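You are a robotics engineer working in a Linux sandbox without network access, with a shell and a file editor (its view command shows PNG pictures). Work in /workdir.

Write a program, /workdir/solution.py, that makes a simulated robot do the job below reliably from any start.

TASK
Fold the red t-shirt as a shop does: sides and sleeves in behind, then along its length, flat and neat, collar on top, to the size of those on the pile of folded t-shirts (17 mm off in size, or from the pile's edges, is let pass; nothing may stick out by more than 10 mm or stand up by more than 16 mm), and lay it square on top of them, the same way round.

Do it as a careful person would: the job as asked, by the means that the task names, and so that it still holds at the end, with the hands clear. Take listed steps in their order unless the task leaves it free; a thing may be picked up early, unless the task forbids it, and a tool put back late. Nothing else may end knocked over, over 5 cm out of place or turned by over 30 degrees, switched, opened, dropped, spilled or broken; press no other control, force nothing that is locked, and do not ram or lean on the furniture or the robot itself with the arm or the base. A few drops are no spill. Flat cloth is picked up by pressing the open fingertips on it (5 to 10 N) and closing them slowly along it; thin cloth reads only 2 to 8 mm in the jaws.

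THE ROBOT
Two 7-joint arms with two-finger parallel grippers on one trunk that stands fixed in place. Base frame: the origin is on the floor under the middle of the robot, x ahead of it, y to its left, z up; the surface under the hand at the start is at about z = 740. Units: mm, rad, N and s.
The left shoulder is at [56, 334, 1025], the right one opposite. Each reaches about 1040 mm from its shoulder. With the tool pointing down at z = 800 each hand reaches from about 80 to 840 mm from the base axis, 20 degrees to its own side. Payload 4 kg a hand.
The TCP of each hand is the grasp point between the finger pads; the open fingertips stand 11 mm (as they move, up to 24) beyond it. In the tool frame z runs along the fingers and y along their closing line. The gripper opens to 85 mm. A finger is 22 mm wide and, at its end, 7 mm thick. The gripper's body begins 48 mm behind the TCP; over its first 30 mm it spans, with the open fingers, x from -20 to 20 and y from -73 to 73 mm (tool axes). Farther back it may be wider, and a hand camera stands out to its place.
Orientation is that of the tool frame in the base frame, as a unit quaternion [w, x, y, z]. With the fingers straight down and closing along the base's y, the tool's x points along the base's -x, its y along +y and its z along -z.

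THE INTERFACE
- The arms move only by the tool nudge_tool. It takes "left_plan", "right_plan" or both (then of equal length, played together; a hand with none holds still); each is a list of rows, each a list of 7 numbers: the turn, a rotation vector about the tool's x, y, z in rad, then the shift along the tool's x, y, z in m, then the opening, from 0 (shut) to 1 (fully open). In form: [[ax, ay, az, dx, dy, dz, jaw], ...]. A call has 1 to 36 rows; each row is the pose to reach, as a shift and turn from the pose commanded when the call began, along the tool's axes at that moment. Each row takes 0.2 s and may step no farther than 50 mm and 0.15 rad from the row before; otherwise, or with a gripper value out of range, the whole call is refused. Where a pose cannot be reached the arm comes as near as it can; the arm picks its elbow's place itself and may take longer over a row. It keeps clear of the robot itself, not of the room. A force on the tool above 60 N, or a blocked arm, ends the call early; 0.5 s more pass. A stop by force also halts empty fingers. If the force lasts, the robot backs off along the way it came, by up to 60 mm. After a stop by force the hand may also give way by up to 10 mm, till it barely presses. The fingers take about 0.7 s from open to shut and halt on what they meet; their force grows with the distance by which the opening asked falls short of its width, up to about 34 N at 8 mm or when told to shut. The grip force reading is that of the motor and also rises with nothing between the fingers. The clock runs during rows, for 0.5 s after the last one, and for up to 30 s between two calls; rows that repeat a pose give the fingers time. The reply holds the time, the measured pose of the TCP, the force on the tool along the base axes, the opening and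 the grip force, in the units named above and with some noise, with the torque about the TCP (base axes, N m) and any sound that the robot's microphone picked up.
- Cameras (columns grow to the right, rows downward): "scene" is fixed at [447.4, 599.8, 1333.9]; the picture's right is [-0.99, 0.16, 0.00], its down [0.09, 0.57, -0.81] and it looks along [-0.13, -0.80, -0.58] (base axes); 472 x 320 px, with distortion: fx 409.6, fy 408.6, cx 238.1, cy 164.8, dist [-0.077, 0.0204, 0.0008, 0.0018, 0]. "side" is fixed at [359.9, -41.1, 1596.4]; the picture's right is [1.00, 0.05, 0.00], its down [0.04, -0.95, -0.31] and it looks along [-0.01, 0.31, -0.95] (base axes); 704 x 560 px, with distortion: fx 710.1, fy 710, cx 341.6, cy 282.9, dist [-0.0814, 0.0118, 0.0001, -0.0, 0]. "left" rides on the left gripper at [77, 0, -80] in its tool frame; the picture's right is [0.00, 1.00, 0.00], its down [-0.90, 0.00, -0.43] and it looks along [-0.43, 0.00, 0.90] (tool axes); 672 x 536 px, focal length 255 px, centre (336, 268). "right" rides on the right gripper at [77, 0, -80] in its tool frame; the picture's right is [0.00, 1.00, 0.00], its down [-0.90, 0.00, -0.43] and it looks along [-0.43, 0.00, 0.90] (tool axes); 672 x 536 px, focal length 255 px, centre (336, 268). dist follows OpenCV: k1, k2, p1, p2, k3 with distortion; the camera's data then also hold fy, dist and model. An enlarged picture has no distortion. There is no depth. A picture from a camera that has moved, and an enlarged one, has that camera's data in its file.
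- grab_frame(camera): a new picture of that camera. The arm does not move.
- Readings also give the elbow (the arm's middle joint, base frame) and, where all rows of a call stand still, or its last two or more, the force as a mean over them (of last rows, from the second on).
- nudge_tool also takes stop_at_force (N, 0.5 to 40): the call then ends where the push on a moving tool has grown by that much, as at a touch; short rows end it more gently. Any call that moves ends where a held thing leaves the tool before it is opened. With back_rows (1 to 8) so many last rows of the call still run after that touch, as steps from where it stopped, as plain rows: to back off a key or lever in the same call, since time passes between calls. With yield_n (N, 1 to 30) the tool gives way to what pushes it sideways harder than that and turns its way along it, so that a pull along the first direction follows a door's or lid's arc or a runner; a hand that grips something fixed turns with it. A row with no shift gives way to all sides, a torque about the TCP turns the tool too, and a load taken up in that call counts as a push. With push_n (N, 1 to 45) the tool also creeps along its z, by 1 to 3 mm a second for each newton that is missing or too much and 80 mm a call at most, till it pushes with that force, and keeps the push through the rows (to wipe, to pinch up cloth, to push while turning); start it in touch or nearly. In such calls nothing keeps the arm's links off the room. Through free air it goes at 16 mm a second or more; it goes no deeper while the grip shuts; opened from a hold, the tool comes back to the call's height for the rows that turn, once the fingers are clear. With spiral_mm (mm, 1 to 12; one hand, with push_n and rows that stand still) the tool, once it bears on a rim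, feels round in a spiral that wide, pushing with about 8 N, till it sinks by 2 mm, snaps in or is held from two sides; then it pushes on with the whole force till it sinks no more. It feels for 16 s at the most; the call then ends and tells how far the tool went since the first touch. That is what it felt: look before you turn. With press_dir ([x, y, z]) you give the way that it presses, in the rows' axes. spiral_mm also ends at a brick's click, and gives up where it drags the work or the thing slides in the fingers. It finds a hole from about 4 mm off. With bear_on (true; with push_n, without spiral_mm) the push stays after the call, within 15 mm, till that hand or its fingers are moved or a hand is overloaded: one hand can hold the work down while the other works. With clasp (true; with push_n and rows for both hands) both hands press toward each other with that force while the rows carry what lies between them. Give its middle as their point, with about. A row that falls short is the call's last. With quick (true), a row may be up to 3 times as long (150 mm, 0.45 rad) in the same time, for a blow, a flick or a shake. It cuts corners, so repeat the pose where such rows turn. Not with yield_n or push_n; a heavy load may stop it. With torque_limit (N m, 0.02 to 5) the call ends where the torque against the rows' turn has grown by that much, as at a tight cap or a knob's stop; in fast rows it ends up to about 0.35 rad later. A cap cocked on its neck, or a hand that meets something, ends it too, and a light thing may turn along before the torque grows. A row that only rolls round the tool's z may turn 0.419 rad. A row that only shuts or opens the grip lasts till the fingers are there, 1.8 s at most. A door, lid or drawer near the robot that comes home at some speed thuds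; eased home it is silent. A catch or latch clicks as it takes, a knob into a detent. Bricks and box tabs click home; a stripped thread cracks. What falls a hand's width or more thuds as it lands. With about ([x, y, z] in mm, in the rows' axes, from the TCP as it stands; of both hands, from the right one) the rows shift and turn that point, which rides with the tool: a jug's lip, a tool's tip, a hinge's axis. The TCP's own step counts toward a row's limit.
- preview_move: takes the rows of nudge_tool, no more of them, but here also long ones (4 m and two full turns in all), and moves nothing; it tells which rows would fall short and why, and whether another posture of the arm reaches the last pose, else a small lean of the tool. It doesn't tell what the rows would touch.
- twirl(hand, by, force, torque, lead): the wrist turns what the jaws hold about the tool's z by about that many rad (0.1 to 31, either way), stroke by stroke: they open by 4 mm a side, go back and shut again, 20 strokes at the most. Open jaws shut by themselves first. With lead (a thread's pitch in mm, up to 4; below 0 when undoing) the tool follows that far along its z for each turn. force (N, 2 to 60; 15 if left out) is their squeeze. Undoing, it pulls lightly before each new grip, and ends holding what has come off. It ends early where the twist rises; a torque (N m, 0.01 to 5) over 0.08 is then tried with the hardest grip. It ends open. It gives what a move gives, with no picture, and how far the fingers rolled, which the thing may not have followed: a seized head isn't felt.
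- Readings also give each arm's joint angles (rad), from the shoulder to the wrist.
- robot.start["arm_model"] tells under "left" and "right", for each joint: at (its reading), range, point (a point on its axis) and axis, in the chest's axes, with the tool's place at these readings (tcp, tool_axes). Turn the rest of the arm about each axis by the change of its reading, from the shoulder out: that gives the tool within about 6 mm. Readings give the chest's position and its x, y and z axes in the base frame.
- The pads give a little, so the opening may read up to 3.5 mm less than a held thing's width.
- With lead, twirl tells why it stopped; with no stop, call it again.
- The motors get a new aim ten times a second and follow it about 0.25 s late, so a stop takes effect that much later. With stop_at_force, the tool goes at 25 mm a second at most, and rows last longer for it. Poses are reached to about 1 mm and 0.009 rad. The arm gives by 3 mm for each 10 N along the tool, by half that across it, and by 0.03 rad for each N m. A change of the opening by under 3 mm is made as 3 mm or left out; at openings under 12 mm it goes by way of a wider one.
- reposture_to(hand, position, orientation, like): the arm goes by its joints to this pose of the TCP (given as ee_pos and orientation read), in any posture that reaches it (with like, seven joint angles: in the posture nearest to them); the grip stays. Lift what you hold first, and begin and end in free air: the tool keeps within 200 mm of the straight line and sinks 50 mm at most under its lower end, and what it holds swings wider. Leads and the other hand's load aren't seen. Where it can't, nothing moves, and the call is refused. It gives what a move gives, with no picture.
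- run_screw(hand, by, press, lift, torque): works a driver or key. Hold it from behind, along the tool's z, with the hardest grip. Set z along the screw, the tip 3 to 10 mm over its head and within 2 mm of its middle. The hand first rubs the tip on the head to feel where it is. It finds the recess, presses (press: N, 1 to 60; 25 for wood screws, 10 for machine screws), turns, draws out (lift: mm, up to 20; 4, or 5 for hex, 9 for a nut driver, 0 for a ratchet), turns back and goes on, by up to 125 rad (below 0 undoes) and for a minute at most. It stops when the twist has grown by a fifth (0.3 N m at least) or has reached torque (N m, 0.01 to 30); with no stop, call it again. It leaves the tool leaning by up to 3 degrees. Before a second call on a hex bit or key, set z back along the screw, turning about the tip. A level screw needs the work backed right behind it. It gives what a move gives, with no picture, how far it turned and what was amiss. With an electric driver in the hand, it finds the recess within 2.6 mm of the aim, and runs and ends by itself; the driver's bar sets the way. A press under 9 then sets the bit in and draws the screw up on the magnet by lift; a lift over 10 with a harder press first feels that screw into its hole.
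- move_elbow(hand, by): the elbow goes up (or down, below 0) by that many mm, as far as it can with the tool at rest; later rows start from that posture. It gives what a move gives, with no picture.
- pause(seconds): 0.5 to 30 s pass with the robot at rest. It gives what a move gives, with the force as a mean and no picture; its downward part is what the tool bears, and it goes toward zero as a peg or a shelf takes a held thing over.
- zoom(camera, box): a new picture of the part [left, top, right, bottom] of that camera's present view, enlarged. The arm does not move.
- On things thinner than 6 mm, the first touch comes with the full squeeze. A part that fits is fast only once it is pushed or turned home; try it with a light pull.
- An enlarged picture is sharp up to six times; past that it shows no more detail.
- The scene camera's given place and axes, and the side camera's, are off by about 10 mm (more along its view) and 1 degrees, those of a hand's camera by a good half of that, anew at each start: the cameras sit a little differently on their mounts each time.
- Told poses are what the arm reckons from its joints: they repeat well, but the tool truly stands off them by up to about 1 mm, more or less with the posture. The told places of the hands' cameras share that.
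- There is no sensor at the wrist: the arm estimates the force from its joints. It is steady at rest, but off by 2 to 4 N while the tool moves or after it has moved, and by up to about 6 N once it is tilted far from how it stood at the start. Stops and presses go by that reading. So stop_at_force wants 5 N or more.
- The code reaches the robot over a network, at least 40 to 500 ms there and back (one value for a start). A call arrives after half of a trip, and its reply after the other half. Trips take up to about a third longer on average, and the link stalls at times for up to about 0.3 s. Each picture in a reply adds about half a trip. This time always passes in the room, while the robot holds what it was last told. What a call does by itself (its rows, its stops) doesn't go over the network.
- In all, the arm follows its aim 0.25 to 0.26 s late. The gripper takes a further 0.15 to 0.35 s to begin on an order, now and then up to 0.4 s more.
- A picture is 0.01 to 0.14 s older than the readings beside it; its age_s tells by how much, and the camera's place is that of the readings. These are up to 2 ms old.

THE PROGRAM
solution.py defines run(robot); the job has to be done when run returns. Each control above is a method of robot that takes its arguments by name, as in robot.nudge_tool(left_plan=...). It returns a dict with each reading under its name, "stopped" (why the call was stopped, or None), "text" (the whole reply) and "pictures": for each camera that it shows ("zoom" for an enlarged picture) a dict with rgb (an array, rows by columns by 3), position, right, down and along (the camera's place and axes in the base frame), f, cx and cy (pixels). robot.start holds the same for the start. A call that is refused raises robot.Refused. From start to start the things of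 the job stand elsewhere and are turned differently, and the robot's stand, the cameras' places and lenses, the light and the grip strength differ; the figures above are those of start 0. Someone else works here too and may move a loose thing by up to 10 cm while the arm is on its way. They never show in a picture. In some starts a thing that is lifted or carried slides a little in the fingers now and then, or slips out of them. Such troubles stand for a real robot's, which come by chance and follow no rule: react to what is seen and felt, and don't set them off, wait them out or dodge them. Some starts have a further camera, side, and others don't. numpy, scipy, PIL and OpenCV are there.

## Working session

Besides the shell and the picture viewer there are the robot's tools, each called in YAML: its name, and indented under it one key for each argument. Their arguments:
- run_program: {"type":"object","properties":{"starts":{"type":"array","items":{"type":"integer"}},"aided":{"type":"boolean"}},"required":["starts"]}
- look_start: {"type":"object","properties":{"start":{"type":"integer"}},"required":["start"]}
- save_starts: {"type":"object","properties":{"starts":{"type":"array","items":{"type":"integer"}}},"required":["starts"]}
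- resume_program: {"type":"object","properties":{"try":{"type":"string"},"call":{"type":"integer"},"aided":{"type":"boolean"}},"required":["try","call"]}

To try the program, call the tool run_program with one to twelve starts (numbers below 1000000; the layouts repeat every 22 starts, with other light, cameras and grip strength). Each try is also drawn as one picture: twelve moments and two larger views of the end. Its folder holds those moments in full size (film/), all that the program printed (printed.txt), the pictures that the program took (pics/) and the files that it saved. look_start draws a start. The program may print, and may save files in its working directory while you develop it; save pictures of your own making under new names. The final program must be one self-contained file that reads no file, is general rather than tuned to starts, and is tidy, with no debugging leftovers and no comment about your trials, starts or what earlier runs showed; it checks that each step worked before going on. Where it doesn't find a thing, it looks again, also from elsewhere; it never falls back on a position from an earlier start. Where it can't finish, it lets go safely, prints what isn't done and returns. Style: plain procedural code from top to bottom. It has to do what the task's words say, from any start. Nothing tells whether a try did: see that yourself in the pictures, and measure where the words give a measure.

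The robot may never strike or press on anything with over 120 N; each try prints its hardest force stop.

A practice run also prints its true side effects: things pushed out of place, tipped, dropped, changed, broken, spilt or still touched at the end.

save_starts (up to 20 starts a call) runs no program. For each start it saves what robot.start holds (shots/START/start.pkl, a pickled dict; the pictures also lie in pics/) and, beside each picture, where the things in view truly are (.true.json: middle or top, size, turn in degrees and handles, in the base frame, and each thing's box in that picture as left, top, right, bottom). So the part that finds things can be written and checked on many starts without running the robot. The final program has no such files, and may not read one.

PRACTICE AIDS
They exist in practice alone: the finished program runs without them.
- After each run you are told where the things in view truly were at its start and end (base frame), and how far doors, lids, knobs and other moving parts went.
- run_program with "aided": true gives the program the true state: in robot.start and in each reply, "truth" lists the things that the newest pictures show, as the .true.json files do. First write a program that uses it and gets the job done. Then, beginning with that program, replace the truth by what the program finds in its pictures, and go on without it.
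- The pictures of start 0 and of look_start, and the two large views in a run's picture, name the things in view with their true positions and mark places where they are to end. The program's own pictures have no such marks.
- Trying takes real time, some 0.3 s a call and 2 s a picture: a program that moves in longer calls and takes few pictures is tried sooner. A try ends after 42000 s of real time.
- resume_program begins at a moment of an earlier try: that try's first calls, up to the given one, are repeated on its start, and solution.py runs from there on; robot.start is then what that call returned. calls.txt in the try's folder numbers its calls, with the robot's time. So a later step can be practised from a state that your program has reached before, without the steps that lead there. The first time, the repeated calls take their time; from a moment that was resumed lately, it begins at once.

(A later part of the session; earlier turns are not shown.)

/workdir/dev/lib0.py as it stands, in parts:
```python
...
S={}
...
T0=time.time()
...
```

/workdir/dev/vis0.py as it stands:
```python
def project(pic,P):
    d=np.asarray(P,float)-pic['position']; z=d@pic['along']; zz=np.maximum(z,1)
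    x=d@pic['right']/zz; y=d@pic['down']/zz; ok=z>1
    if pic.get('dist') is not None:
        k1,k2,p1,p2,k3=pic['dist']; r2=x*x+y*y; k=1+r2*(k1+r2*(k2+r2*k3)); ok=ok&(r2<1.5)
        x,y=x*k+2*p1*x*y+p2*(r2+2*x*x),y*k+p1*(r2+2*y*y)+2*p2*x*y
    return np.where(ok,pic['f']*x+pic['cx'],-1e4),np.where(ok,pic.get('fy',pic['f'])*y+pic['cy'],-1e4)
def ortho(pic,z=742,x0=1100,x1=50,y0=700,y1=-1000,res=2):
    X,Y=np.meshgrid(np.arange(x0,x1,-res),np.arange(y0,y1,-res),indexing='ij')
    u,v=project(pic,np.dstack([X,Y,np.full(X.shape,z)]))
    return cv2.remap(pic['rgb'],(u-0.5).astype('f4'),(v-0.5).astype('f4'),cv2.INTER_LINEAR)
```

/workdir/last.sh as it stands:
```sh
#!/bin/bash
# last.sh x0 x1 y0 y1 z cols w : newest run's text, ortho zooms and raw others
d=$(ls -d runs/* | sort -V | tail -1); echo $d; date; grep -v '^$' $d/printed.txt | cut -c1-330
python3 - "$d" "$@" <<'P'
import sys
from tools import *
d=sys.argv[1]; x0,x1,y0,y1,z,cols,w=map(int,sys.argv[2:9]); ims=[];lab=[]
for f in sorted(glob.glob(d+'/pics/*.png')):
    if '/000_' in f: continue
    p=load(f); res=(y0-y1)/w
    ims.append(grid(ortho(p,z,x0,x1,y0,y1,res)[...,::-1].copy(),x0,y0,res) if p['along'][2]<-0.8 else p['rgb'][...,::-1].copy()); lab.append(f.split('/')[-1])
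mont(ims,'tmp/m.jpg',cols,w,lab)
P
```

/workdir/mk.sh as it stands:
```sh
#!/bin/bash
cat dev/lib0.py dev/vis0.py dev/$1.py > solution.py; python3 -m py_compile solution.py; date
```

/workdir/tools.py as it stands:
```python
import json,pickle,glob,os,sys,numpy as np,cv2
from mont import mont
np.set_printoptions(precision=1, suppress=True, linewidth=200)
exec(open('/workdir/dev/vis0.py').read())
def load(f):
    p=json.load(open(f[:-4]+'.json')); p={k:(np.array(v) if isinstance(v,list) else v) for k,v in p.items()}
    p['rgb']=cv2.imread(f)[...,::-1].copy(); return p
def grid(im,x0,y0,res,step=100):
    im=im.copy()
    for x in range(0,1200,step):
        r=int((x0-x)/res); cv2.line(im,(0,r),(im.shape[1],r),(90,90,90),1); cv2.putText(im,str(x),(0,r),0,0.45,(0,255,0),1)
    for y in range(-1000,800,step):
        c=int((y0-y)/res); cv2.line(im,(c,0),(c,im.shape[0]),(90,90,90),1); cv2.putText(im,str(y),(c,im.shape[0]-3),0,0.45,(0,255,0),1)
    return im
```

View /workdir/tmp/m.jpg

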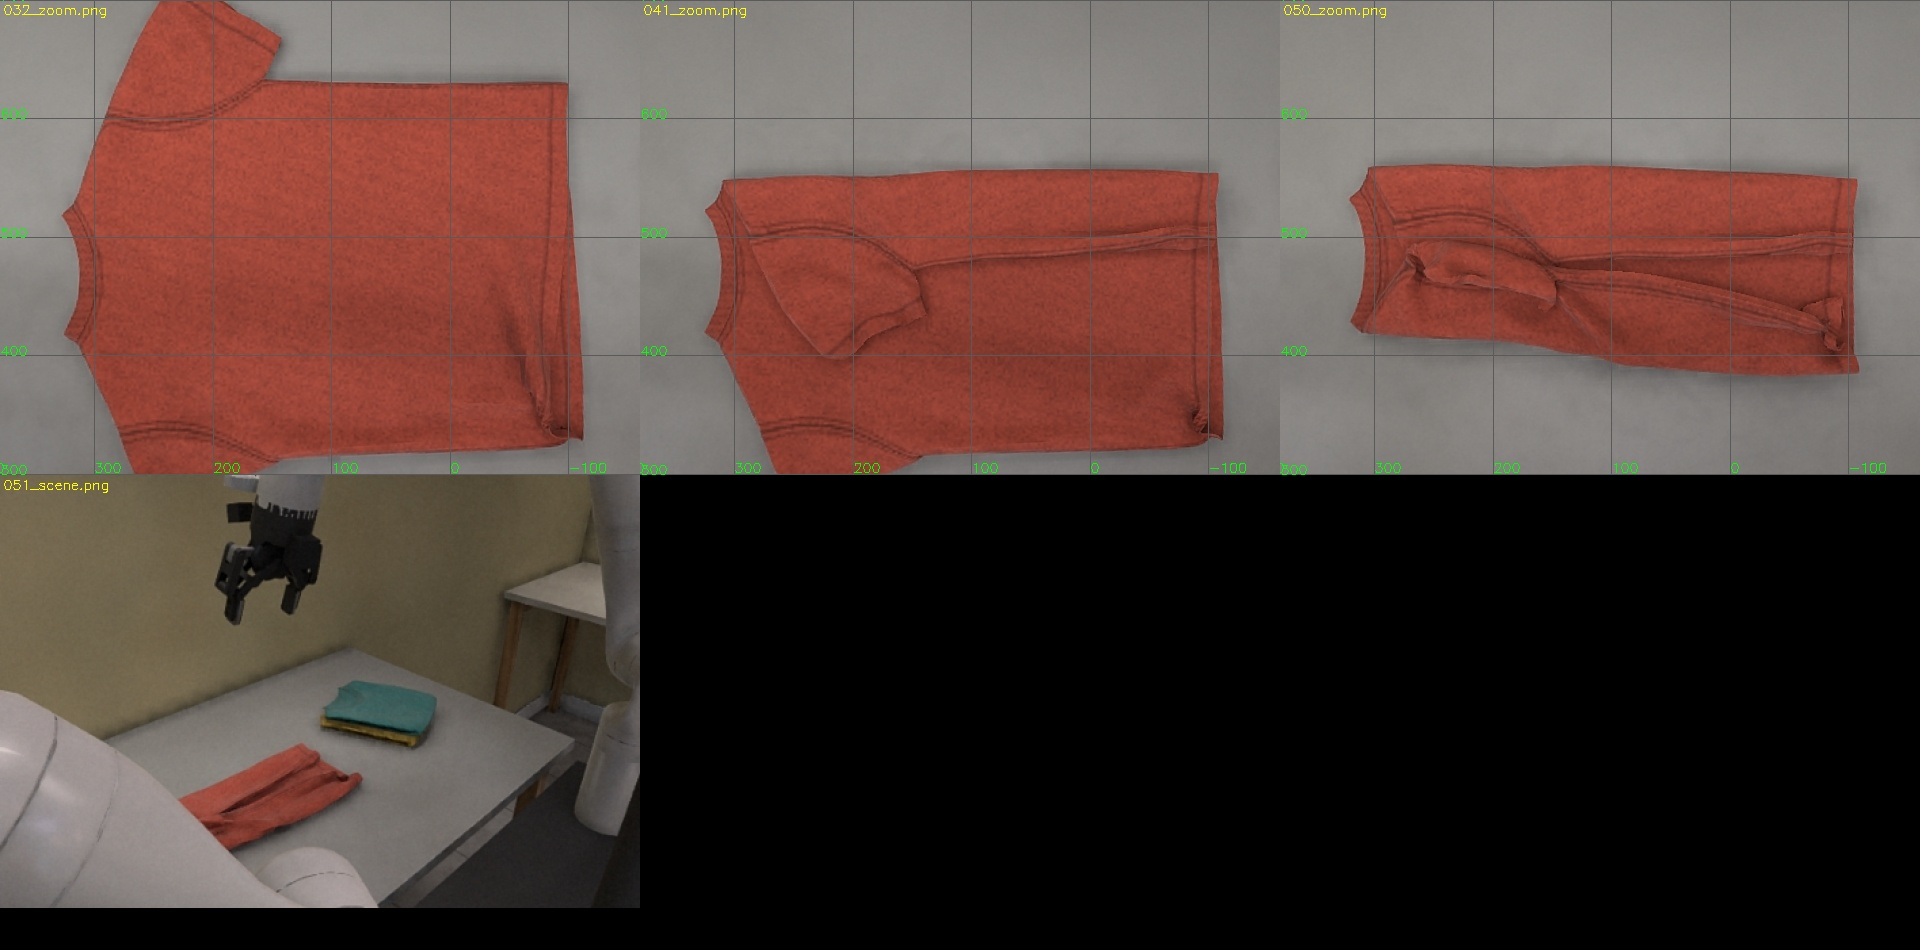

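```bash
cd /workdir && cat > dev/lib1.py <<'E'
import time
import numpy as np, cv2
from scipy.spatial.transform import Rotation as Rot
np.set_printoptions(precision=1, suppress=True, linewidth=200)
HANDS=('left','right'); SIDE={'left':1,'right':-1}
SH={'left':np.array([58,332,1025.]),'right':np.array([58,-332,1025.])}
TIP=24.; S={}; T0=time.time(); TZ=740
def unit(v): return np.asarray(v,float)/np.linalg.norm(v)
def az(v): return np.degrees(np.arctan2(v[1],v[0]))
def dirv(a): return np.array([np.cos(np.radians(a)),np.sin(np.radians(a))])
def rot(q): return Rot.from_quat([q[1],q[2],q[3],q[0]])
def orient(yaw,lean):
    return Rot.from_rotvec(np.radians([lean[1],-lean[0],0]))*Rot.from_euler('xz',[180,yaw],degrees=True)
def measured(h):
    r=S['last']; return np.array(r[h+'_ee_pos'],float),rot(r[h+'_orientation'])
def sync(h):
    p,R=measured(h); z=R.apply([0,0,1]); lean=np.degrees(np.arccos(-z[2]))*z[:2]/max(1e-9,np.hypot(*z[:2]))
    x=(Rot.from_rotvec(np.radians([lean[1],-lean[0],0])).inv()*R).apply([1,0,0])
    w=S['last'][h+'_gripper_width']
    S[h]=np.array([*(p+TIP*z),az(x),*lean,0 if w<20 else min(1,w/85)])
def begin(robot):
    S['robot']=robot; S['last']=robot.start
    for h in HANDS: sync(h)
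def feasible(h,tip,R):
    z=R.apply([0,0,1]); w=tip-(310+TIP)*z-SH[h]; d=np.linalg.norm(w)
    if d>718 or np.hypot(*w[:2])<200 or d<285: return False
    u=w/d; up=unit(np.array([0,0,1.])-u*u[2]); b=np.arccos((d*d+314**2-421**2)/(2*d*314))
    return (u*np.cos(b)-up*np.sin(b))@z>np.cos(np.radians(105))
def pose(h,w):
    out=unit(w[:2]-SH[h][:2])
    for e in sorted(range(-50,80),key=abs):
        R=orient(w[3],w[4:6]+e*out)
        if feasible(h,w[:3],R): break
    else: print('INFEASIBLE',h,w); R=orient(w[3],w[4:6])
    return w[:3]-R.apply([0,0,TIP]),R
def W(xy,z,yaw=0,lean=(0,0),jaw=0): return np.array([xy[0],xy[1],TZ+z,yaw,lean[0],lean[1],jaw],float)
def show(tag=''):
    r=S['last']
    print(tag,'t=%.1f'%r['time_s'],*[f"| {h[0]} {np.array(r[h+'_ee_pos'])} F{np.array(r[h+'_ft_force'])} w{r[h+'_gripper_width']} g{r[h+'_grasp_force']} q{np.array(r[h+'_joint angles'])}" for h in HANDS],(r['stopped'] or '')[:90])
def move(ways,step=45,**kw):
    """ways: hand -> list of way points; step: mm per row (number or one per way point)"""
    ways={h:np.atleast_2d(w) for h,w in ways.items()}; n=max(map(len,ways.values()))
    steps=np.broadcast_to(step,n); quick=bool(steps.max()>48); rows={h:[] for h in ways}
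    for k in range(n):
        nxt={h:w[min(k,len(w)-1)] for h,w in ways.items()}; m=1
        while True:
            seg={h:[(*pose(h,w),w[6]) for w in np.linspace(S[h],nxt[h],m+1)] for h in ways}
            over=max(max(np.linalg.norm(b[0]-a[0])/steps[k],(a[1].inv()*b[1]).magnitude()/(0.35 if steps[k]>48 else 0.135)) for s in seg.values() for a,b in zip(s,s[1:]))
            if over<=1 or m>60: break
            m=max(m+1,int(m*over))
        for h in ways: rows[h]+=seg[h][1:]; S[h]=nxt[h].copy()
    N=len(next(iter(rows.values())))
    for i in range(0,N,36):
        args={}
        for h in ways:
            p0,R0=measured(h)
            args[h+'_plan']=[[*map(float,(R0.inv()*R).as_rotvec()),*map(float,R0.inv().apply(p-p0)/1000),float(j)] for p,R,j in rows[h][i:i+36]]
        if quick: args['quick']=True
        r=S['last']=S['robot'].nudge_tool(**args,**kw)
        extra=[l[:250] for l in r['text'].split('\n') if not l.startswith(('left_','right_','chest','time_s','left joints','right joints'))]
        if extra: print('  NOTE',extra)
        if r['stopped'] or 'out of reach' in r['text']:
            for h in ways: sync(h)
            return False
    return True
def truth(name='red'):
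    for t in S.get('truth',S['robot'].start.get('truth',[])):
        if name in t['name']: return {k:np.array(v) for k,v in t.items() if k!='name'}
def zoomon(h,c,half,tag='',z=745):
    p,R=measured(h)
    pic=dict(position=p+R.apply([77,0,-80]),right=R.apply([0,1,0]),down=R.apply([-.902,0,-.4315]),along=R.apply([-.4315,0,.902]),f=254.7,cx=336,cy=268)
    u,v=project(pic,[[c[0]+a*half,c[1]+b*half,z] for a in (-1,1) for b in (-1,1)])
    r=S['robot'].zoom(camera=h,box=[int(max(0,u.min())),int(max(0,v.min())),int(min(672,u.max())),int(min(536,v.max()))])
    S['truth']=r.get('truth',[]); t=truth()
    if t: print('  truth',tag,{k:np.round(v,2).tolist() for k,v in t.items() if k!='box'},'real %.0f'%(time.time()-T0))
    return r['pictures']['zoom']
def look(tag,c=(520,130),half=300,h='right',z=340):
    o='left' if h=='right' else 'right'; s=SIDE[o]
    move({o:W([450,s*max(s*c[1]+380,250)],240,s*45,jaw=S[o][6]),h:W([c[0]-45,c[1]],z,0,(16,0),1)},120); return zoomon(h,c,half,tag)
def scene():
    S['robot'].grab_frame(camera='scene')
def up(w,dz,jaw=None):
    w=w.copy(); w[2]+=dz
    if jaw is not None: w[6]=jaw
    return w
def pinch(at):
    """at: hand -> way point on the table with the opening"""
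    move({h:[up(w,150),up(w,60)] for h,w in at.items()},110)
    move({h:[up(w,15),up(w,1),up(w,1),up(w,1,0)] for h,w in at.items()},[45,7.5,7.5,7.5]); show('pinch')
def arc(w,b,endlean,k=0.85,zend=10,n=10,yaw=None):
    a=w[:2]; b=np.array(b,float); r=np.linalg.norm(b-a)/2; e=W(b,zend,w[3] if yaw is None else yaw,endlean*unit(a-b)); out=[]
    for t in np.linspace(0,1,n+1)[1:]:
        p=w+(e-w)*t; p[:2]=(a+b)/2+(a-b)/2*np.cos(np.pi*t); p[2]+=k*r*np.sin(np.pi*t); out.append(p)
    return out
def letgo(path,j=0.3):
    w=path[-1]; z=orient(w[3],w[4:6]).apply([0,0,1]); o=up(w,0,j)
    return path+[w,o]+[o-np.r_[z*d,0,0,0,0] for d in (12,30,70)]
def repost(h,w):
    p,R=pose(h,w); z=R.apply([0,0,1]); v=p-310*z-SH[h]; d=np.linalg.norm(v); a=np.arctan2(v[1],v[0]); s=-SIDE[h]
    q4=np.arccos((d*d-421**2-314**2)/(2*421*314)); q2=np.arccos(v[2]/d)-np.arccos((d*d+421**2-314**2)/(2*d*421))
    like=[s*a,q2,0,q4,0,np.arccos(z[2])-q2-q4,s*(np.radians(w[3])-a)]
    q=R.as_quat(); S['last']=S['robot'].reposture_to(hand=h,position=p.tolist(),orientation=[q[3],*q[:3]],like=[float(a) for a in like]); sync(h)
def run(robot):
    try: begin(robot); print(time.ctime()); main(robot)
    except Exception: import traceback; traceback.print_exc(file=__import__('sys').stdout)
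    print("\n"*3000)
E
sed -i 's/lib0/lib1/' mk.sh
cat > dev/e9.py <<'E'
def main(robot):
    pinch({'left':W((688,205),0,90,jaw=.35),'right':W((624,-85),0,-90,jaw=.35)})
    move({h:[up(S[h],12),up(S[h],12)+[130,0,0,0,0,0,0]] for h in HANDS},20); show('dragged')
    m=130+582
    move({h:letgo(arc(S[h],(2*m-S[h][0],S[h][1]),35,zend=12)) for h in HANDS}); show('far')
    look('far',(540,110),270)
E
./mk.sh e9
```

```text
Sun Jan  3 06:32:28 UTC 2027
```

resume_program:
  try: "011_start44"
  call: 21
  aided: true

```text
start 44: the program ran to its end; ended at 98 s after 6 calls; force stops 0; side effects: none; picture: runs/013_start44/film.png
truly, at the start (base frame, mm): red t-shirt middle [438.0, 69.0, 762.0], its own corners (two of the hem, then the upper outer ends) [[389.0, 51.0, 745.0], [405.0, 64.0, 742.0], [487.0, 21.0, 741.0], [338.0, 127.0, 741.0]], the middle of its top edge [475.0, 123.0, 742.0], 23% lying open; folded teal t-shirt middle [531.0, -301.0, 771.0], turned -65.0 degrees; folded yellow t-shirt middle [538.0, -295.0, 750.0], turned -68.0 degrees
truly, at the end (base frame, mm): red t-shirt middle [599.0, 120.0, 746.0], its own corners (two of the hem, then the upper outer ends) [[656.0, -96.0, 758.0], [483.0, -103.0, 757.0], [449.0, 235.0, 741.0], [646.0, 221.0, 767.0]], the middle of its top edge [627.0, 311.0, 742.0], 72% lying open
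```

```bash
cd /workdir && ./last.sh 780 280 380 -160 745 2 640
```

```text
runs/013_start44
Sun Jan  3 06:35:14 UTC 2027
Sun Jan  3 06:32:38 2027
pinch t=85.5 | l [688.4 205.7 766.8] F[-0.1  1.1  3.1] w3.1 g9.4 q[ 0.5  1.1  0.8  1.1 -0.7  1.2 -1.4] | r [624.  -84.9 766.8] F[-1.4  0.9  4.5] w3.5 g23.2 q[ 0.5  1.   0.1  1.2 -0.1  1.  -1.9] 
dragged t=87.8 | l [800.  204.3 770.7] F[-38.2  17.7   1.1] w3.1 g8.5 q[ 0.4  1.3  0.7  0.7 -0.8  1.2 -1.5] | r [752.  -86.3 776. ] F[-1.2  1.  -1.1] w3.5 g22.7 q[ 0.4  1.3  0.1  0.5 -0.1  1.3 -1.9] 
far t=94.2 | l [565.9 206.6 832.8] F[-0.1  1.3 -0.8] w25.2 g0.2 q[ 0.2  0.6 -0.2  2.2 -1.  -0.3 -0.8] | r [616.4 -85.5 827.4] F[-1.  -0.9 -0.7] w25.2 g0.0 q[ 0.9  0.8  0.5  1.9 -0.1  0.1 -2.1] 
  truth far {'centre': [599.0, 120.0, 746.0], 'corners': [[426.0, 241.0, 760.0], [480.0, -108.0, 749.0], [709.0, -102.0, 748.0], [727.0, 296.0, 744.0]], 'top_z': 769.0, 'own_corners': [[656.0, -96.0, 758.0], [483.0, -103.0, 757.0], [449.0, 235.0, 741.0], [646.0, 221.0, 767.0]], 'lies_open': 0.72, 'neck': [627.0, 311.0, 742.0]} r
```

View /workdir/tmp/m.jpg

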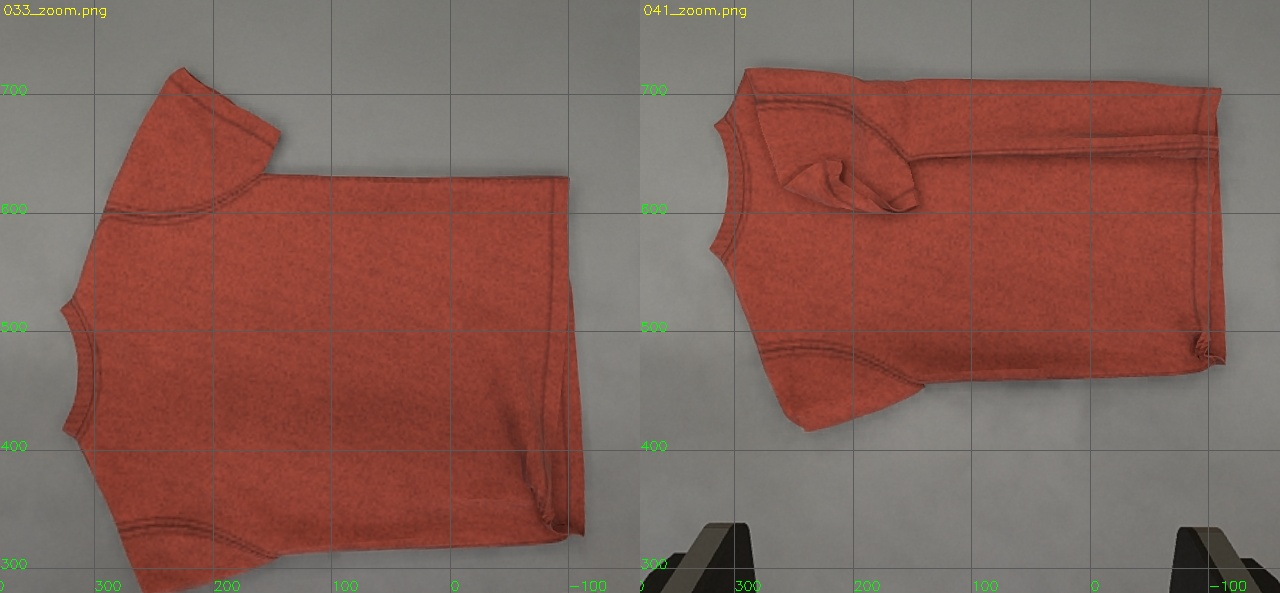

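```bash
cd /workdir && tail -8 runs/013_start44/calls.txt; cat > dev/e10.py <<'E'
def main(robot):
    move({'right':W((450,-200),240,-45,jaw=.35)},120)
    repost('left',W((450,240),200,90,jaw=.35))
    pinch({'left':W((424,235),0,90,jaw=.3)})
    move({'left':letgo([W((440,235),75,90,(-25,0)),W((440,235),75,90,(-25,0)),W((445,235),55,90,(-25,0)),W((470,235),8,90,(-25,0)),W((430,235),6,90,(-25,0))])},20); show('untuck')
    look('untuck',(540,110),270)
E
./mk.sh e10
```

```text
20 75.3 s nudge_tool
21 75.5 s zoom
22 78.7 s nudge_tool
23 85.5 s nudge_tool
24 87.8 s nudge_tool
25 94.2 s nudge_tool
26 97.4 s nudge_tool
27 97.7 s zoom
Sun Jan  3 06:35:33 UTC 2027
```

resume_program:
  try: "013_start44"
  call: 27
  aided: true

```text
start 44: the program ran to its end; ended at 117 s after 7 calls; force stops 0; side effects: none; picture: runs/014_start44/film.png
truly, at the start (base frame, mm): red t-shirt middle [438.0, 69.0, 762.0], its own corners (two of the hem, then the upper outer ends) [[389.0, 51.0, 745.0], [405.0, 64.0, 742.0], [487.0, 21.0, 741.0], [338.0, 127.0, 741.0]], the middle of its top edge [475.0, 123.0, 742.0], 23% lying open; folded teal t-shirt middle [531.0, -301.0, 771.0], turned -65.0 degrees; folded yellow t-shirt middle [538.0, -295.0, 750.0], turned -68.0 degrees
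truly, at the end (base frame, mm): red t-shirt middle [575.0, 130.0, 745.0], its own corners (two of the hem, then the upper outer ends) [[654.0, -84.0, 758.0], [480.0, -104.0, 757.0], [413.0, 232.0, 741.0], [611.0, 235.0, 766.0]], the middle of its top edge [582.0, 325.0, 742.0], 73% lying open
```

```bash
cd /workdir && ./last.sh 780 280 380 -160 745 2 640
```

```text
runs/014_start44
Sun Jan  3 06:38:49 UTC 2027
Sun Jan  3 06:37:52 2027
pinch t=109.3 | l [426.6 233.9 767.8] F[2.4 1.3 7.9] w0.0 g17.1 q[ 0.3  0.6  0.   2.1 -0.   0.4 -1.8] | r [ 450.4 -198.1 1003.5] F[-1.   1.1 -0.4] w29.7 g0.0 q[ 0.4  0.3  0.2  1.7 -0.   1.2 -1.1] 
untuck t=114.6 | l [467.4 236.2 827.5] F[-0.3  0.  -1.4] w24.5 g0.1 q[ 0.2  0.8 -0.   1.4 -0.1  1.3 -1.7] | r [ 450.3 -197.9 1003.6] F[ 0.   0.1 -0.7] w29.7 g0.2 q[ 0.4  0.3  0.2  1.7 -0.   1.2 -1.1] 
  truth untuck {'centre': [575.0, 130.0, 745.0], 'corners': [[383.0, 234.0, 749.0], [477.0, -109.0, 749.0], [708.0, -83.0, 748.0], [683.0, 321.0, 745.0]], 'top_z': 768.0, 'own_corners': [[654.0, -84.0, 758.0], [480.0, -104.0, 757.0], [413.0, 232.0, 741.0], [611.0, 235.0, 766.0]], 'lies_open': 0.73, 'neck': [582.0, 325.0, 742.0]}
```

View /workdir/tmp/m.jpg

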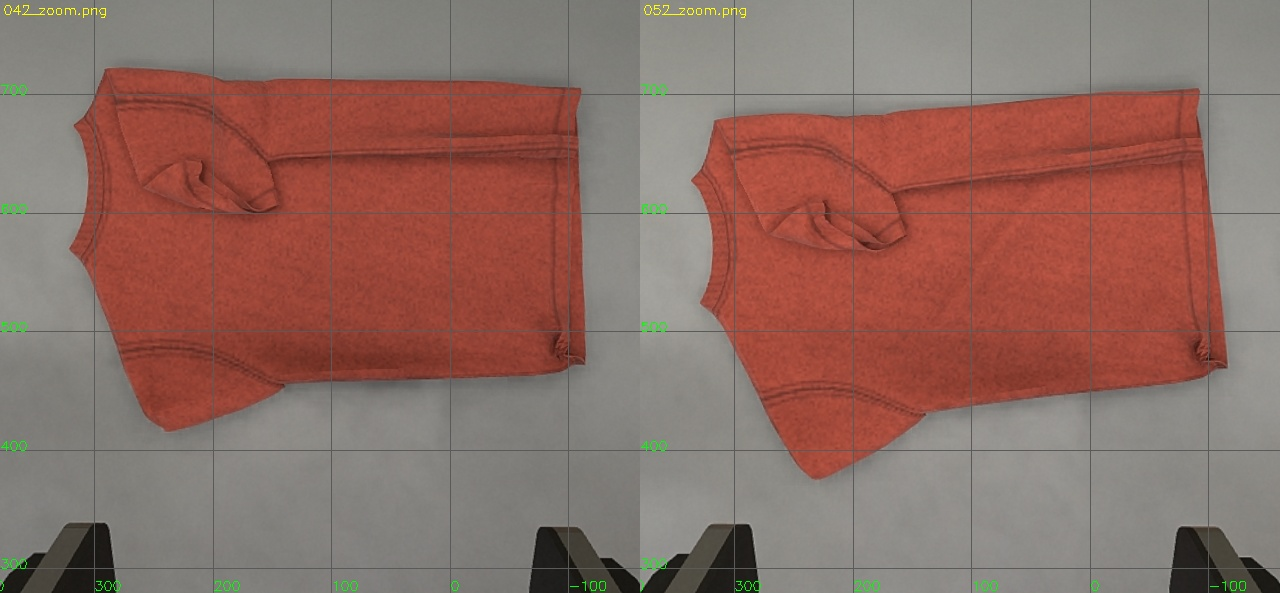

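```bash
cd /workdir && cat > dev/e9.py <<'E'
def main(robot):
    pinch({'left':W((708,224),0,90,jaw=.35),'right':W((624,-85),0,-90,jaw=.35)})
    move({h:[up(S[h],8),up(S[h],8)+[55,0,0,0,0,0,0]] for h in HANDS},20); show('dragged')
    D={'left':244,'right':72}
    move({h:letgo(arc(S[h],S[h][:2]-[D[h],0],35,zend=12,k=0.7)) for h in HANDS}); show('far')
    look('far',(540,110),270)
    t=truth(); dx=t['neck'][0]-471
    move({'right':W((450,-200),240,-45,jaw=.35)},120)
    repost('left',W((450,240),200,90,jaw=.35))
    pinch({'left':W((290+dx,235),0,90,jaw=.4),'right':W((332+dx,-75),0,-90,jaw=.35)})
    D={'left':136,'right':62}
    move({h:letgo(arc(S[h],S[h][:2]+[D[h],0],35,zend=14,k=0.8)) for h in HANDS}); show('near')
    look('near',(540,110),270)
E
./mk.sh e9
```

```text
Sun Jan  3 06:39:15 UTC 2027
```

resume_program:
  try: "011_start44"
  call: 21
  aided: true

```text
start 44: the program ran to its end; ended at 120 s after 13 calls; force stops 0; side effects: none; picture: runs/015_start44/film.png
truly, at the start (base frame, mm): red t-shirt middle [438.0, 69.0, 762.0], its own corners (two of the hem, then the upper outer ends) [[389.0, 51.0, 745.0], [405.0, 64.0, 742.0], [487.0, 21.0, 741.0], [338.0, 127.0, 741.0]], the middle of its top edge [475.0, 123.0, 742.0], 23% lying open; folded teal t-shirt middle [531.0, -301.0, 771.0], turned -65.0 degrees; folded yellow t-shirt middle [538.0, -295.0, 750.0], turned -68.0 degrees
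truly, at the end (base frame, mm): red t-shirt middle [524.0, 122.0, 747.0], its own corners (two of the hem, then the upper outer ends) [[582.0, -97.0, 765.0], [455.0, -102.0, 751.0], [470.0, 246.0, 757.0], [509.0, 227.0, 754.0]], the middle of its top edge [530.0, 321.0, 742.0], 59% lying open
```

```bash
cd /workdir && ./last.sh 780 280 380 -160 745 3 640
```

```text
runs/015_start44
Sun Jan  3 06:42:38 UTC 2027
Sun Jan  3 06:39:21 2027
pinch t=85.6 | l [708.1 223.2 766.7] F[-0.7  0.8  3.8] w3.8 g2.7 q[ 0.4  1.2  0.8  0.9 -0.8  1.2 -1.4] | r [624.3 -84.4 766.8] F[-1.7  0.3  4.3] w3.5 g23.2 q[ 0.5  1.   0.1  1.2 -0.1  1.  -1.9] 
dragged t=88.0 | l [762.7 224.3 771.8] F[-0.4  0.4  0.5] w2.4 g22.8 q[ 0.3  1.3  0.8  0.5 -0.7  1.4 -1.5] | r [679.  -85.3 770.3] F[-0.8  0.9 -0.8] w3.5 g22.7 q[ 0.4  1.1  0.1  0.9 -0.1  1.1 -1.9] 
far t=94.7 | l [466.2 223.7 827.6] F[ 0.   2.1 -0.3] w25.2 g0.0 q[ 0.2  0.5 -0.3  2.4 -1.  -0.4 -0.9] | r [553.6 -85.8 828.5] F[ 0.7 -0.1 -0.8] w25.5 g0.1 q[ 1.1  0.7  0.6  2.  -0.1  0.  -2.2] 
  truth far {'centre': [513.0, 123.0, 745.0], 'corners': [[339.0, 244.0, 752.0], [393.0, -107.0, 749.0], [635.0, -99.0, 749.0], [629.0, 312.0, 748.0]], 'top_z': 766.0, 'own_corners': [[588.0, -94.0, 766.0], [396.0, -102.0, 757.0], [366.0, 238.0, 741.0], [506.0, 230.0, 764.0]], 'lies_open': 0.73, 'neck': [531.0, 321.0, 742.0]} re
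pinch t=112.0 | l [352.7 233.6 768.8] F[ 3.1 -1.1  9.8] w3.5 g22.7 q[ 0.3  0.6  0.   2.3 -0.   0.3 -1.9] | r [392.  -75.2 767.1] F[-0.6  0.4  5.2] w3.1 g23.0 q[ 1.1  0.7  0.6  2.  -0.7  0.6 -1.6] 
near t=116.2 | l [537.7 235.3 824.7] F[ 0.3  0.  -0.6] w25.5 g0.1 q[ 0.1  1.1 -0.   0.9 -0.1  1.8 -1.7] | r [508.3 -75.2 828.8] F[0.3 3.  0.2] w25.9 g0.1 q[ 0.6  1.2  0.5  0.8 -0.6  1.9 -1.7] 
  truth near {'centre': [524.0, 122.0, 747.0], 'corners': [[429.0, 298.0, 752.0], [422.0, -112.0, 750.0], [629.0, -101.0, 747.0], [629.0, 308.0, 747.0]], 'top_z': 766.0, 'own_corners': [[582.0, -97.0, 765.0], [455.0, -102.0, 751.0], [470.0, 246.0, 757.0], [509.0, 227.0, 754.0]], 'lies_open': 0.59, 'neck': [530.0, 321.0, 742.0]} 
```

View /workdir/tmp/m.jpg

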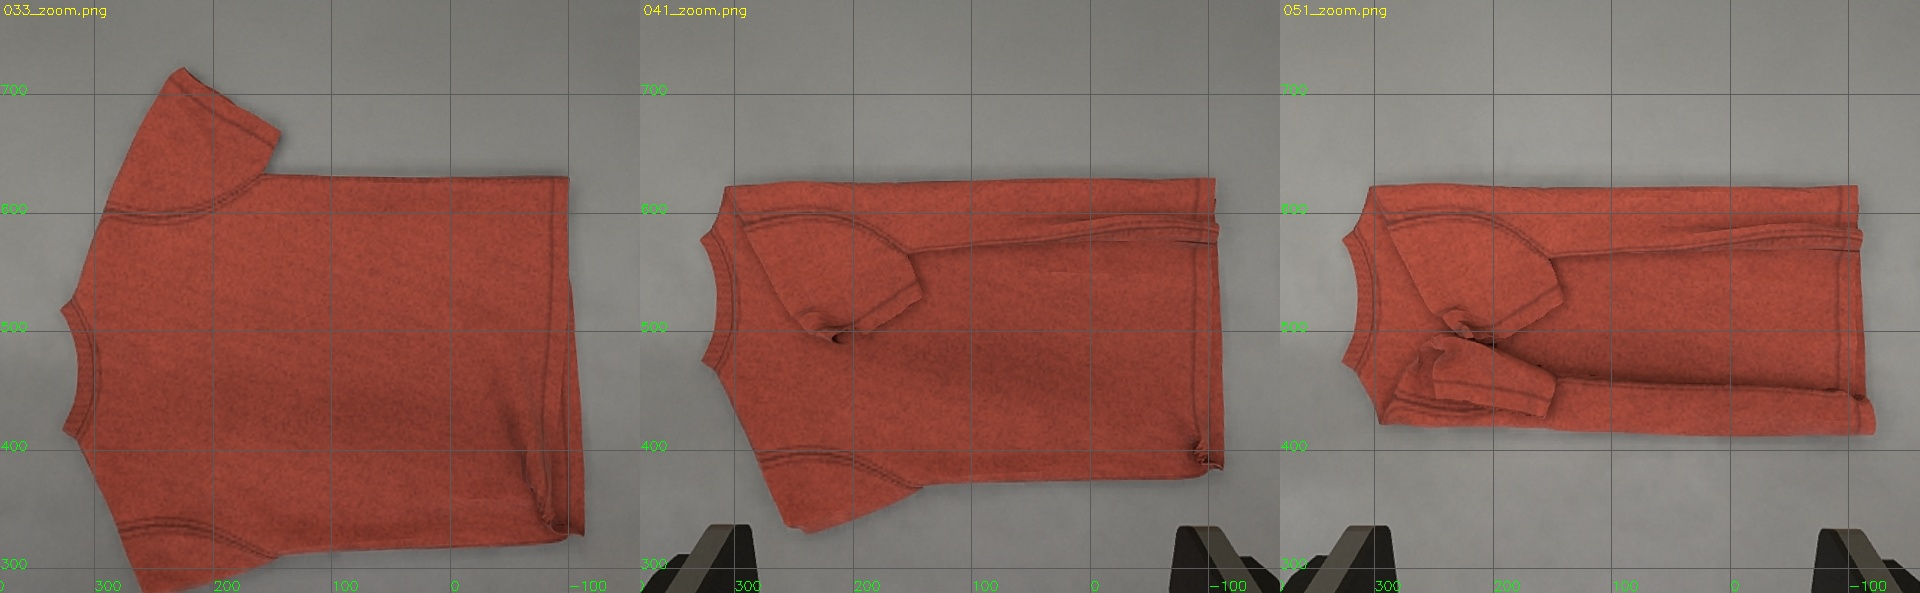

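```bash
cd /workdir && cat > dev/e10.py <<'E'
def main(robot):
    move({'right':W((450,-100),240,0,jaw=.35)},120)
    repost('left',W((600,300),200,0,jaw=.35))
    pinch({'left':W((603,290),0,0,(-6,0),jaw=.4),'right':W((443,285),3,0,(6,15),jaw=.4)})
    P={}
    for h in HANDS:
        P[h]=arc(S[h],S[h][:2]-[0,330],35,zend=18,k=0.8,n=14)
        for w in P[h]: w[4]=S[h][4]
        P[h]=letgo(P[h])
    move(P); show('len')
    look('len',(540,50),200); scene()
E
./mk.sh e10
```

```text
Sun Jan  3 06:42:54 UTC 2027
```

resume_program:
  try: "015_start44"
  call: 34
  aided: true

```text
start 44: the program ran to its end; ended at 145 s after 8 calls; force stops 0; side effects: none; picture: runs/016_start44/film.png
truly, at the start (base frame, mm): red t-shirt middle [438.0, 69.0, 762.0], its own corners (two of the hem, then the upper outer ends) [[389.0, 51.0, 745.0], [405.0, 64.0, 742.0], [487.0, 21.0, 741.0], [338.0, 127.0, 741.0]], the middle of its top edge [475.0, 123.0, 742.0], 23% lying open; folded teal t-shirt middle [531.0, -301.0, 771.0], turned -65.0 degrees; folded yellow t-shirt middle [538.0, -295.0, 750.0], turned -68.0 degrees
truly, at the end (base frame, mm): red t-shirt middle [526.0, 9.0, 752.0], its own corners (two of the hem, then the upper outer ends) [[579.0, -91.0, 754.0], [443.0, -90.0, 753.0], [437.0, -12.0, 760.0], [590.0, -6.0, 751.0]], the middle of its top edge [541.0, -101.0, 748.0], 32% lying open
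```

```bash
cd /workdir && ./last.sh 780 280 380 -160 755 3 640
```

```text
runs/016_start44
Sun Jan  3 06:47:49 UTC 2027
Sun Jan  3 06:45:52 2027
pinch t=135.4 | l [607.3 287.9 768.6] F[0.4 0.  6.1] w3.1 g6.3 q[ 0.1  0.9 -0.   1.3 -0.   1.  -0.1] | r [441.8 279.3 770. ] F[-0.7  1.   3.7] w2.8 g23.2 q[ 1.1  1.1  0.2  1.1 -0.3  0.7 -0.8] 
len t=141.2 | l [604.9 -84.2 830. ] F[-2.   2.  -0.4] w25.5 g0.1 q[ 0.9  1.2  0.2  0.6  0.2  1.5 -0.8] | r [434.9 -98.4 835.5] F[ 1.1 -0.1 -1.6] w25.5 g0.0 q[-0.3  0.7 -0.7  2.2 -0.7  0.2  0.5] 
  truth len {'centre': [526.0, 9.0, 752.0], 'corners': [[418.0, 99.0, 749.0], [411.0, -100.0, 742.0], [640.0, -81.0, 759.0], [625.0, 106.0, 757.0]], 'top_z': 779.0, 'own_corners': [[579.0, -91.0, 754.0], [443.0, -90.0, 753.0], [437.0, -12.0, 760.0], [590.0, -6.0, 751.0]], 'lies_open': 0.32, 'neck': [541.0, -101.0, 748.0]} real 2
```

View /workdir/tmp/m.jpg

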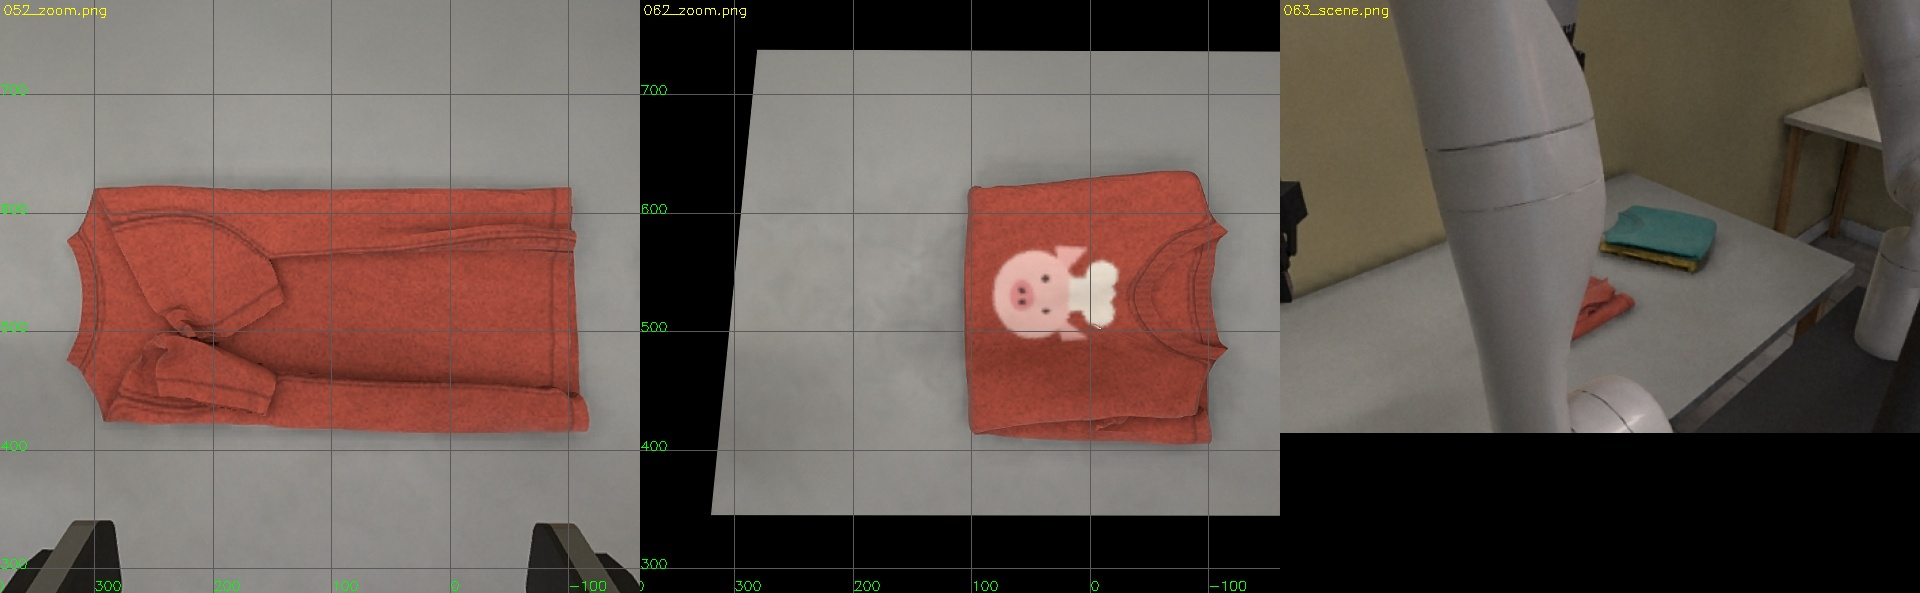

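```bash
cd /workdir && cat > dev/e11.py <<'E'
def main(robot):
    move({'left':W((450,400),200,-45,(0,-30),jaw=1)},120)
    pinch({'right':W((520,92),3,-90,jaw=.55)})
    c=np.array([531,-301.]); d=dirv(25); e=c-d*(114-15)
    move({'right':[W((520,60),100,-90),W((520,-20),200,-90),W((520,-60),290,-90)]},35); show('up')
    S['robot'].zoom(camera='scene',box=[60,40,300,220])
    move({'right':[W(e+d*250,290,25),W(e+d*250,290,25),W(e+d*250,235,25),W(e+d*200,215,25),W(e+d*90,140,25),W(e+d*20,75,25),W(e,48,25)]},35); show('laid')
    S['robot'].zoom(camera='scene',box=[60,80,260,220])
    move({'right':letgo([S['right']],.55)})
    look('pile',c,180,z=300);  S['robot'].zoom(camera='scene',box=[90,100,230,200])
E
./mk.sh e11
```

```text
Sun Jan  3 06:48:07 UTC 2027
```

resume_program:
  try: "016_start44"
  call: 42
  aided: true

```text
start 44: the program ran to its end; ended at 171 s after 11 calls; force stops 0; side effects: none; picture: runs/017_start44/film.png
truly, at the start (base frame, mm): red t-shirt middle [438.0, 69.0, 762.0], its own corners (two of the hem, then the upper outer ends) [[389.0, 51.0, 745.0], [405.0, 64.0, 742.0], [487.0, 21.0, 741.0], [338.0, 127.0, 741.0]], the middle of its top edge [475.0, 123.0, 742.0], 23% lying open; folded teal t-shirt middle [531.0, -301.0, 771.0], turned -65.0 degrees; folded yellow t-shirt middle [538.0, -295.0, 750.0], turned -68.0 degrees
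truly, at the end (base frame, mm): red t-shirt middle [541.0, -291.0, 802.0], its own corners (two of the hem, then the upper outer ends) [[610.0, -182.0, 776.0], [576.0, -271.0, 783.0], [641.0, -304.0, 786.0], [636.0, -216.0, 778.0]], the middle of its top edge [604.0, -264.0, 823.0], 22% lying open; folded teal t-shirt middle [531.0, -301.0, 771.0], turned -65.0 degrees; folded yellow t-shirt middle [538.0, -295.0, 750.0], turned -68.0 degrees
```

```bash
cd /workdir && ./last.sh 720 340 -100 -500 800 3 600
```

```text
runs/017_start44
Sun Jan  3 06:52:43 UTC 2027
Sun Jan  3 06:50:02 2027
pinch t=153.9 | l [449.9 411.6 960.5] F[0.9 1.5 1.2] w85.0 g0.1 q[-1.1  0.7 -0.9  1.6  0.   1.2  1. ] | r [520.9  91.5 769.4] F[0.4 0.5 3.8] w3.5 g23.2 q[ 1.2  1.2  1.1  1.2 -1.1  1.3 -1.7] 
up t=156.8 | l [450.  411.6 960.5] F[0.1 1.5 0.5] w85.0 g0.1 q[-1.1  0.7 -0.9  1.6  0.   1.2  1. ] | r [ 521.7  -60.1 1052.1] F[-0.1  0.4 -0.1] w3.5 g22.6 q[ 1.1  0.8  1.3  1.1 -0.8  1.7 -1.6] 
laid t=163.6 | l [450.  411.6 960.4] F[1.5 0.4 0.1] w85.0 g0.0 q[-1.1  0.7 -0.9  1.6  0.   1.2  1. ] | r [ 442.5 -342.   812.6] F[2.9 2.  3.6] w3.1 g23.2 q[ 0.5  0.6  0.8  2.1 -0.7  0.7  1.2] 
  truth pile {'centre': [541.0, -291.0, 802.0], 'corners': [[417.0, -329.0, 796.0], [584.0, -380.0, 784.0], [652.0, -306.0, 788.0], [610.0, -182.0, 776.0]], 'top_z': 836.0, 'own_corners': [[610.0, -182.0, 776.0], [576.0, -271.0, 783.0], [641.0, -304.0, 786.0], [636.0, -216.0, 778.0]], 'lies_open': 0.22, 'neck': [604.0, -264.0, 8
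```

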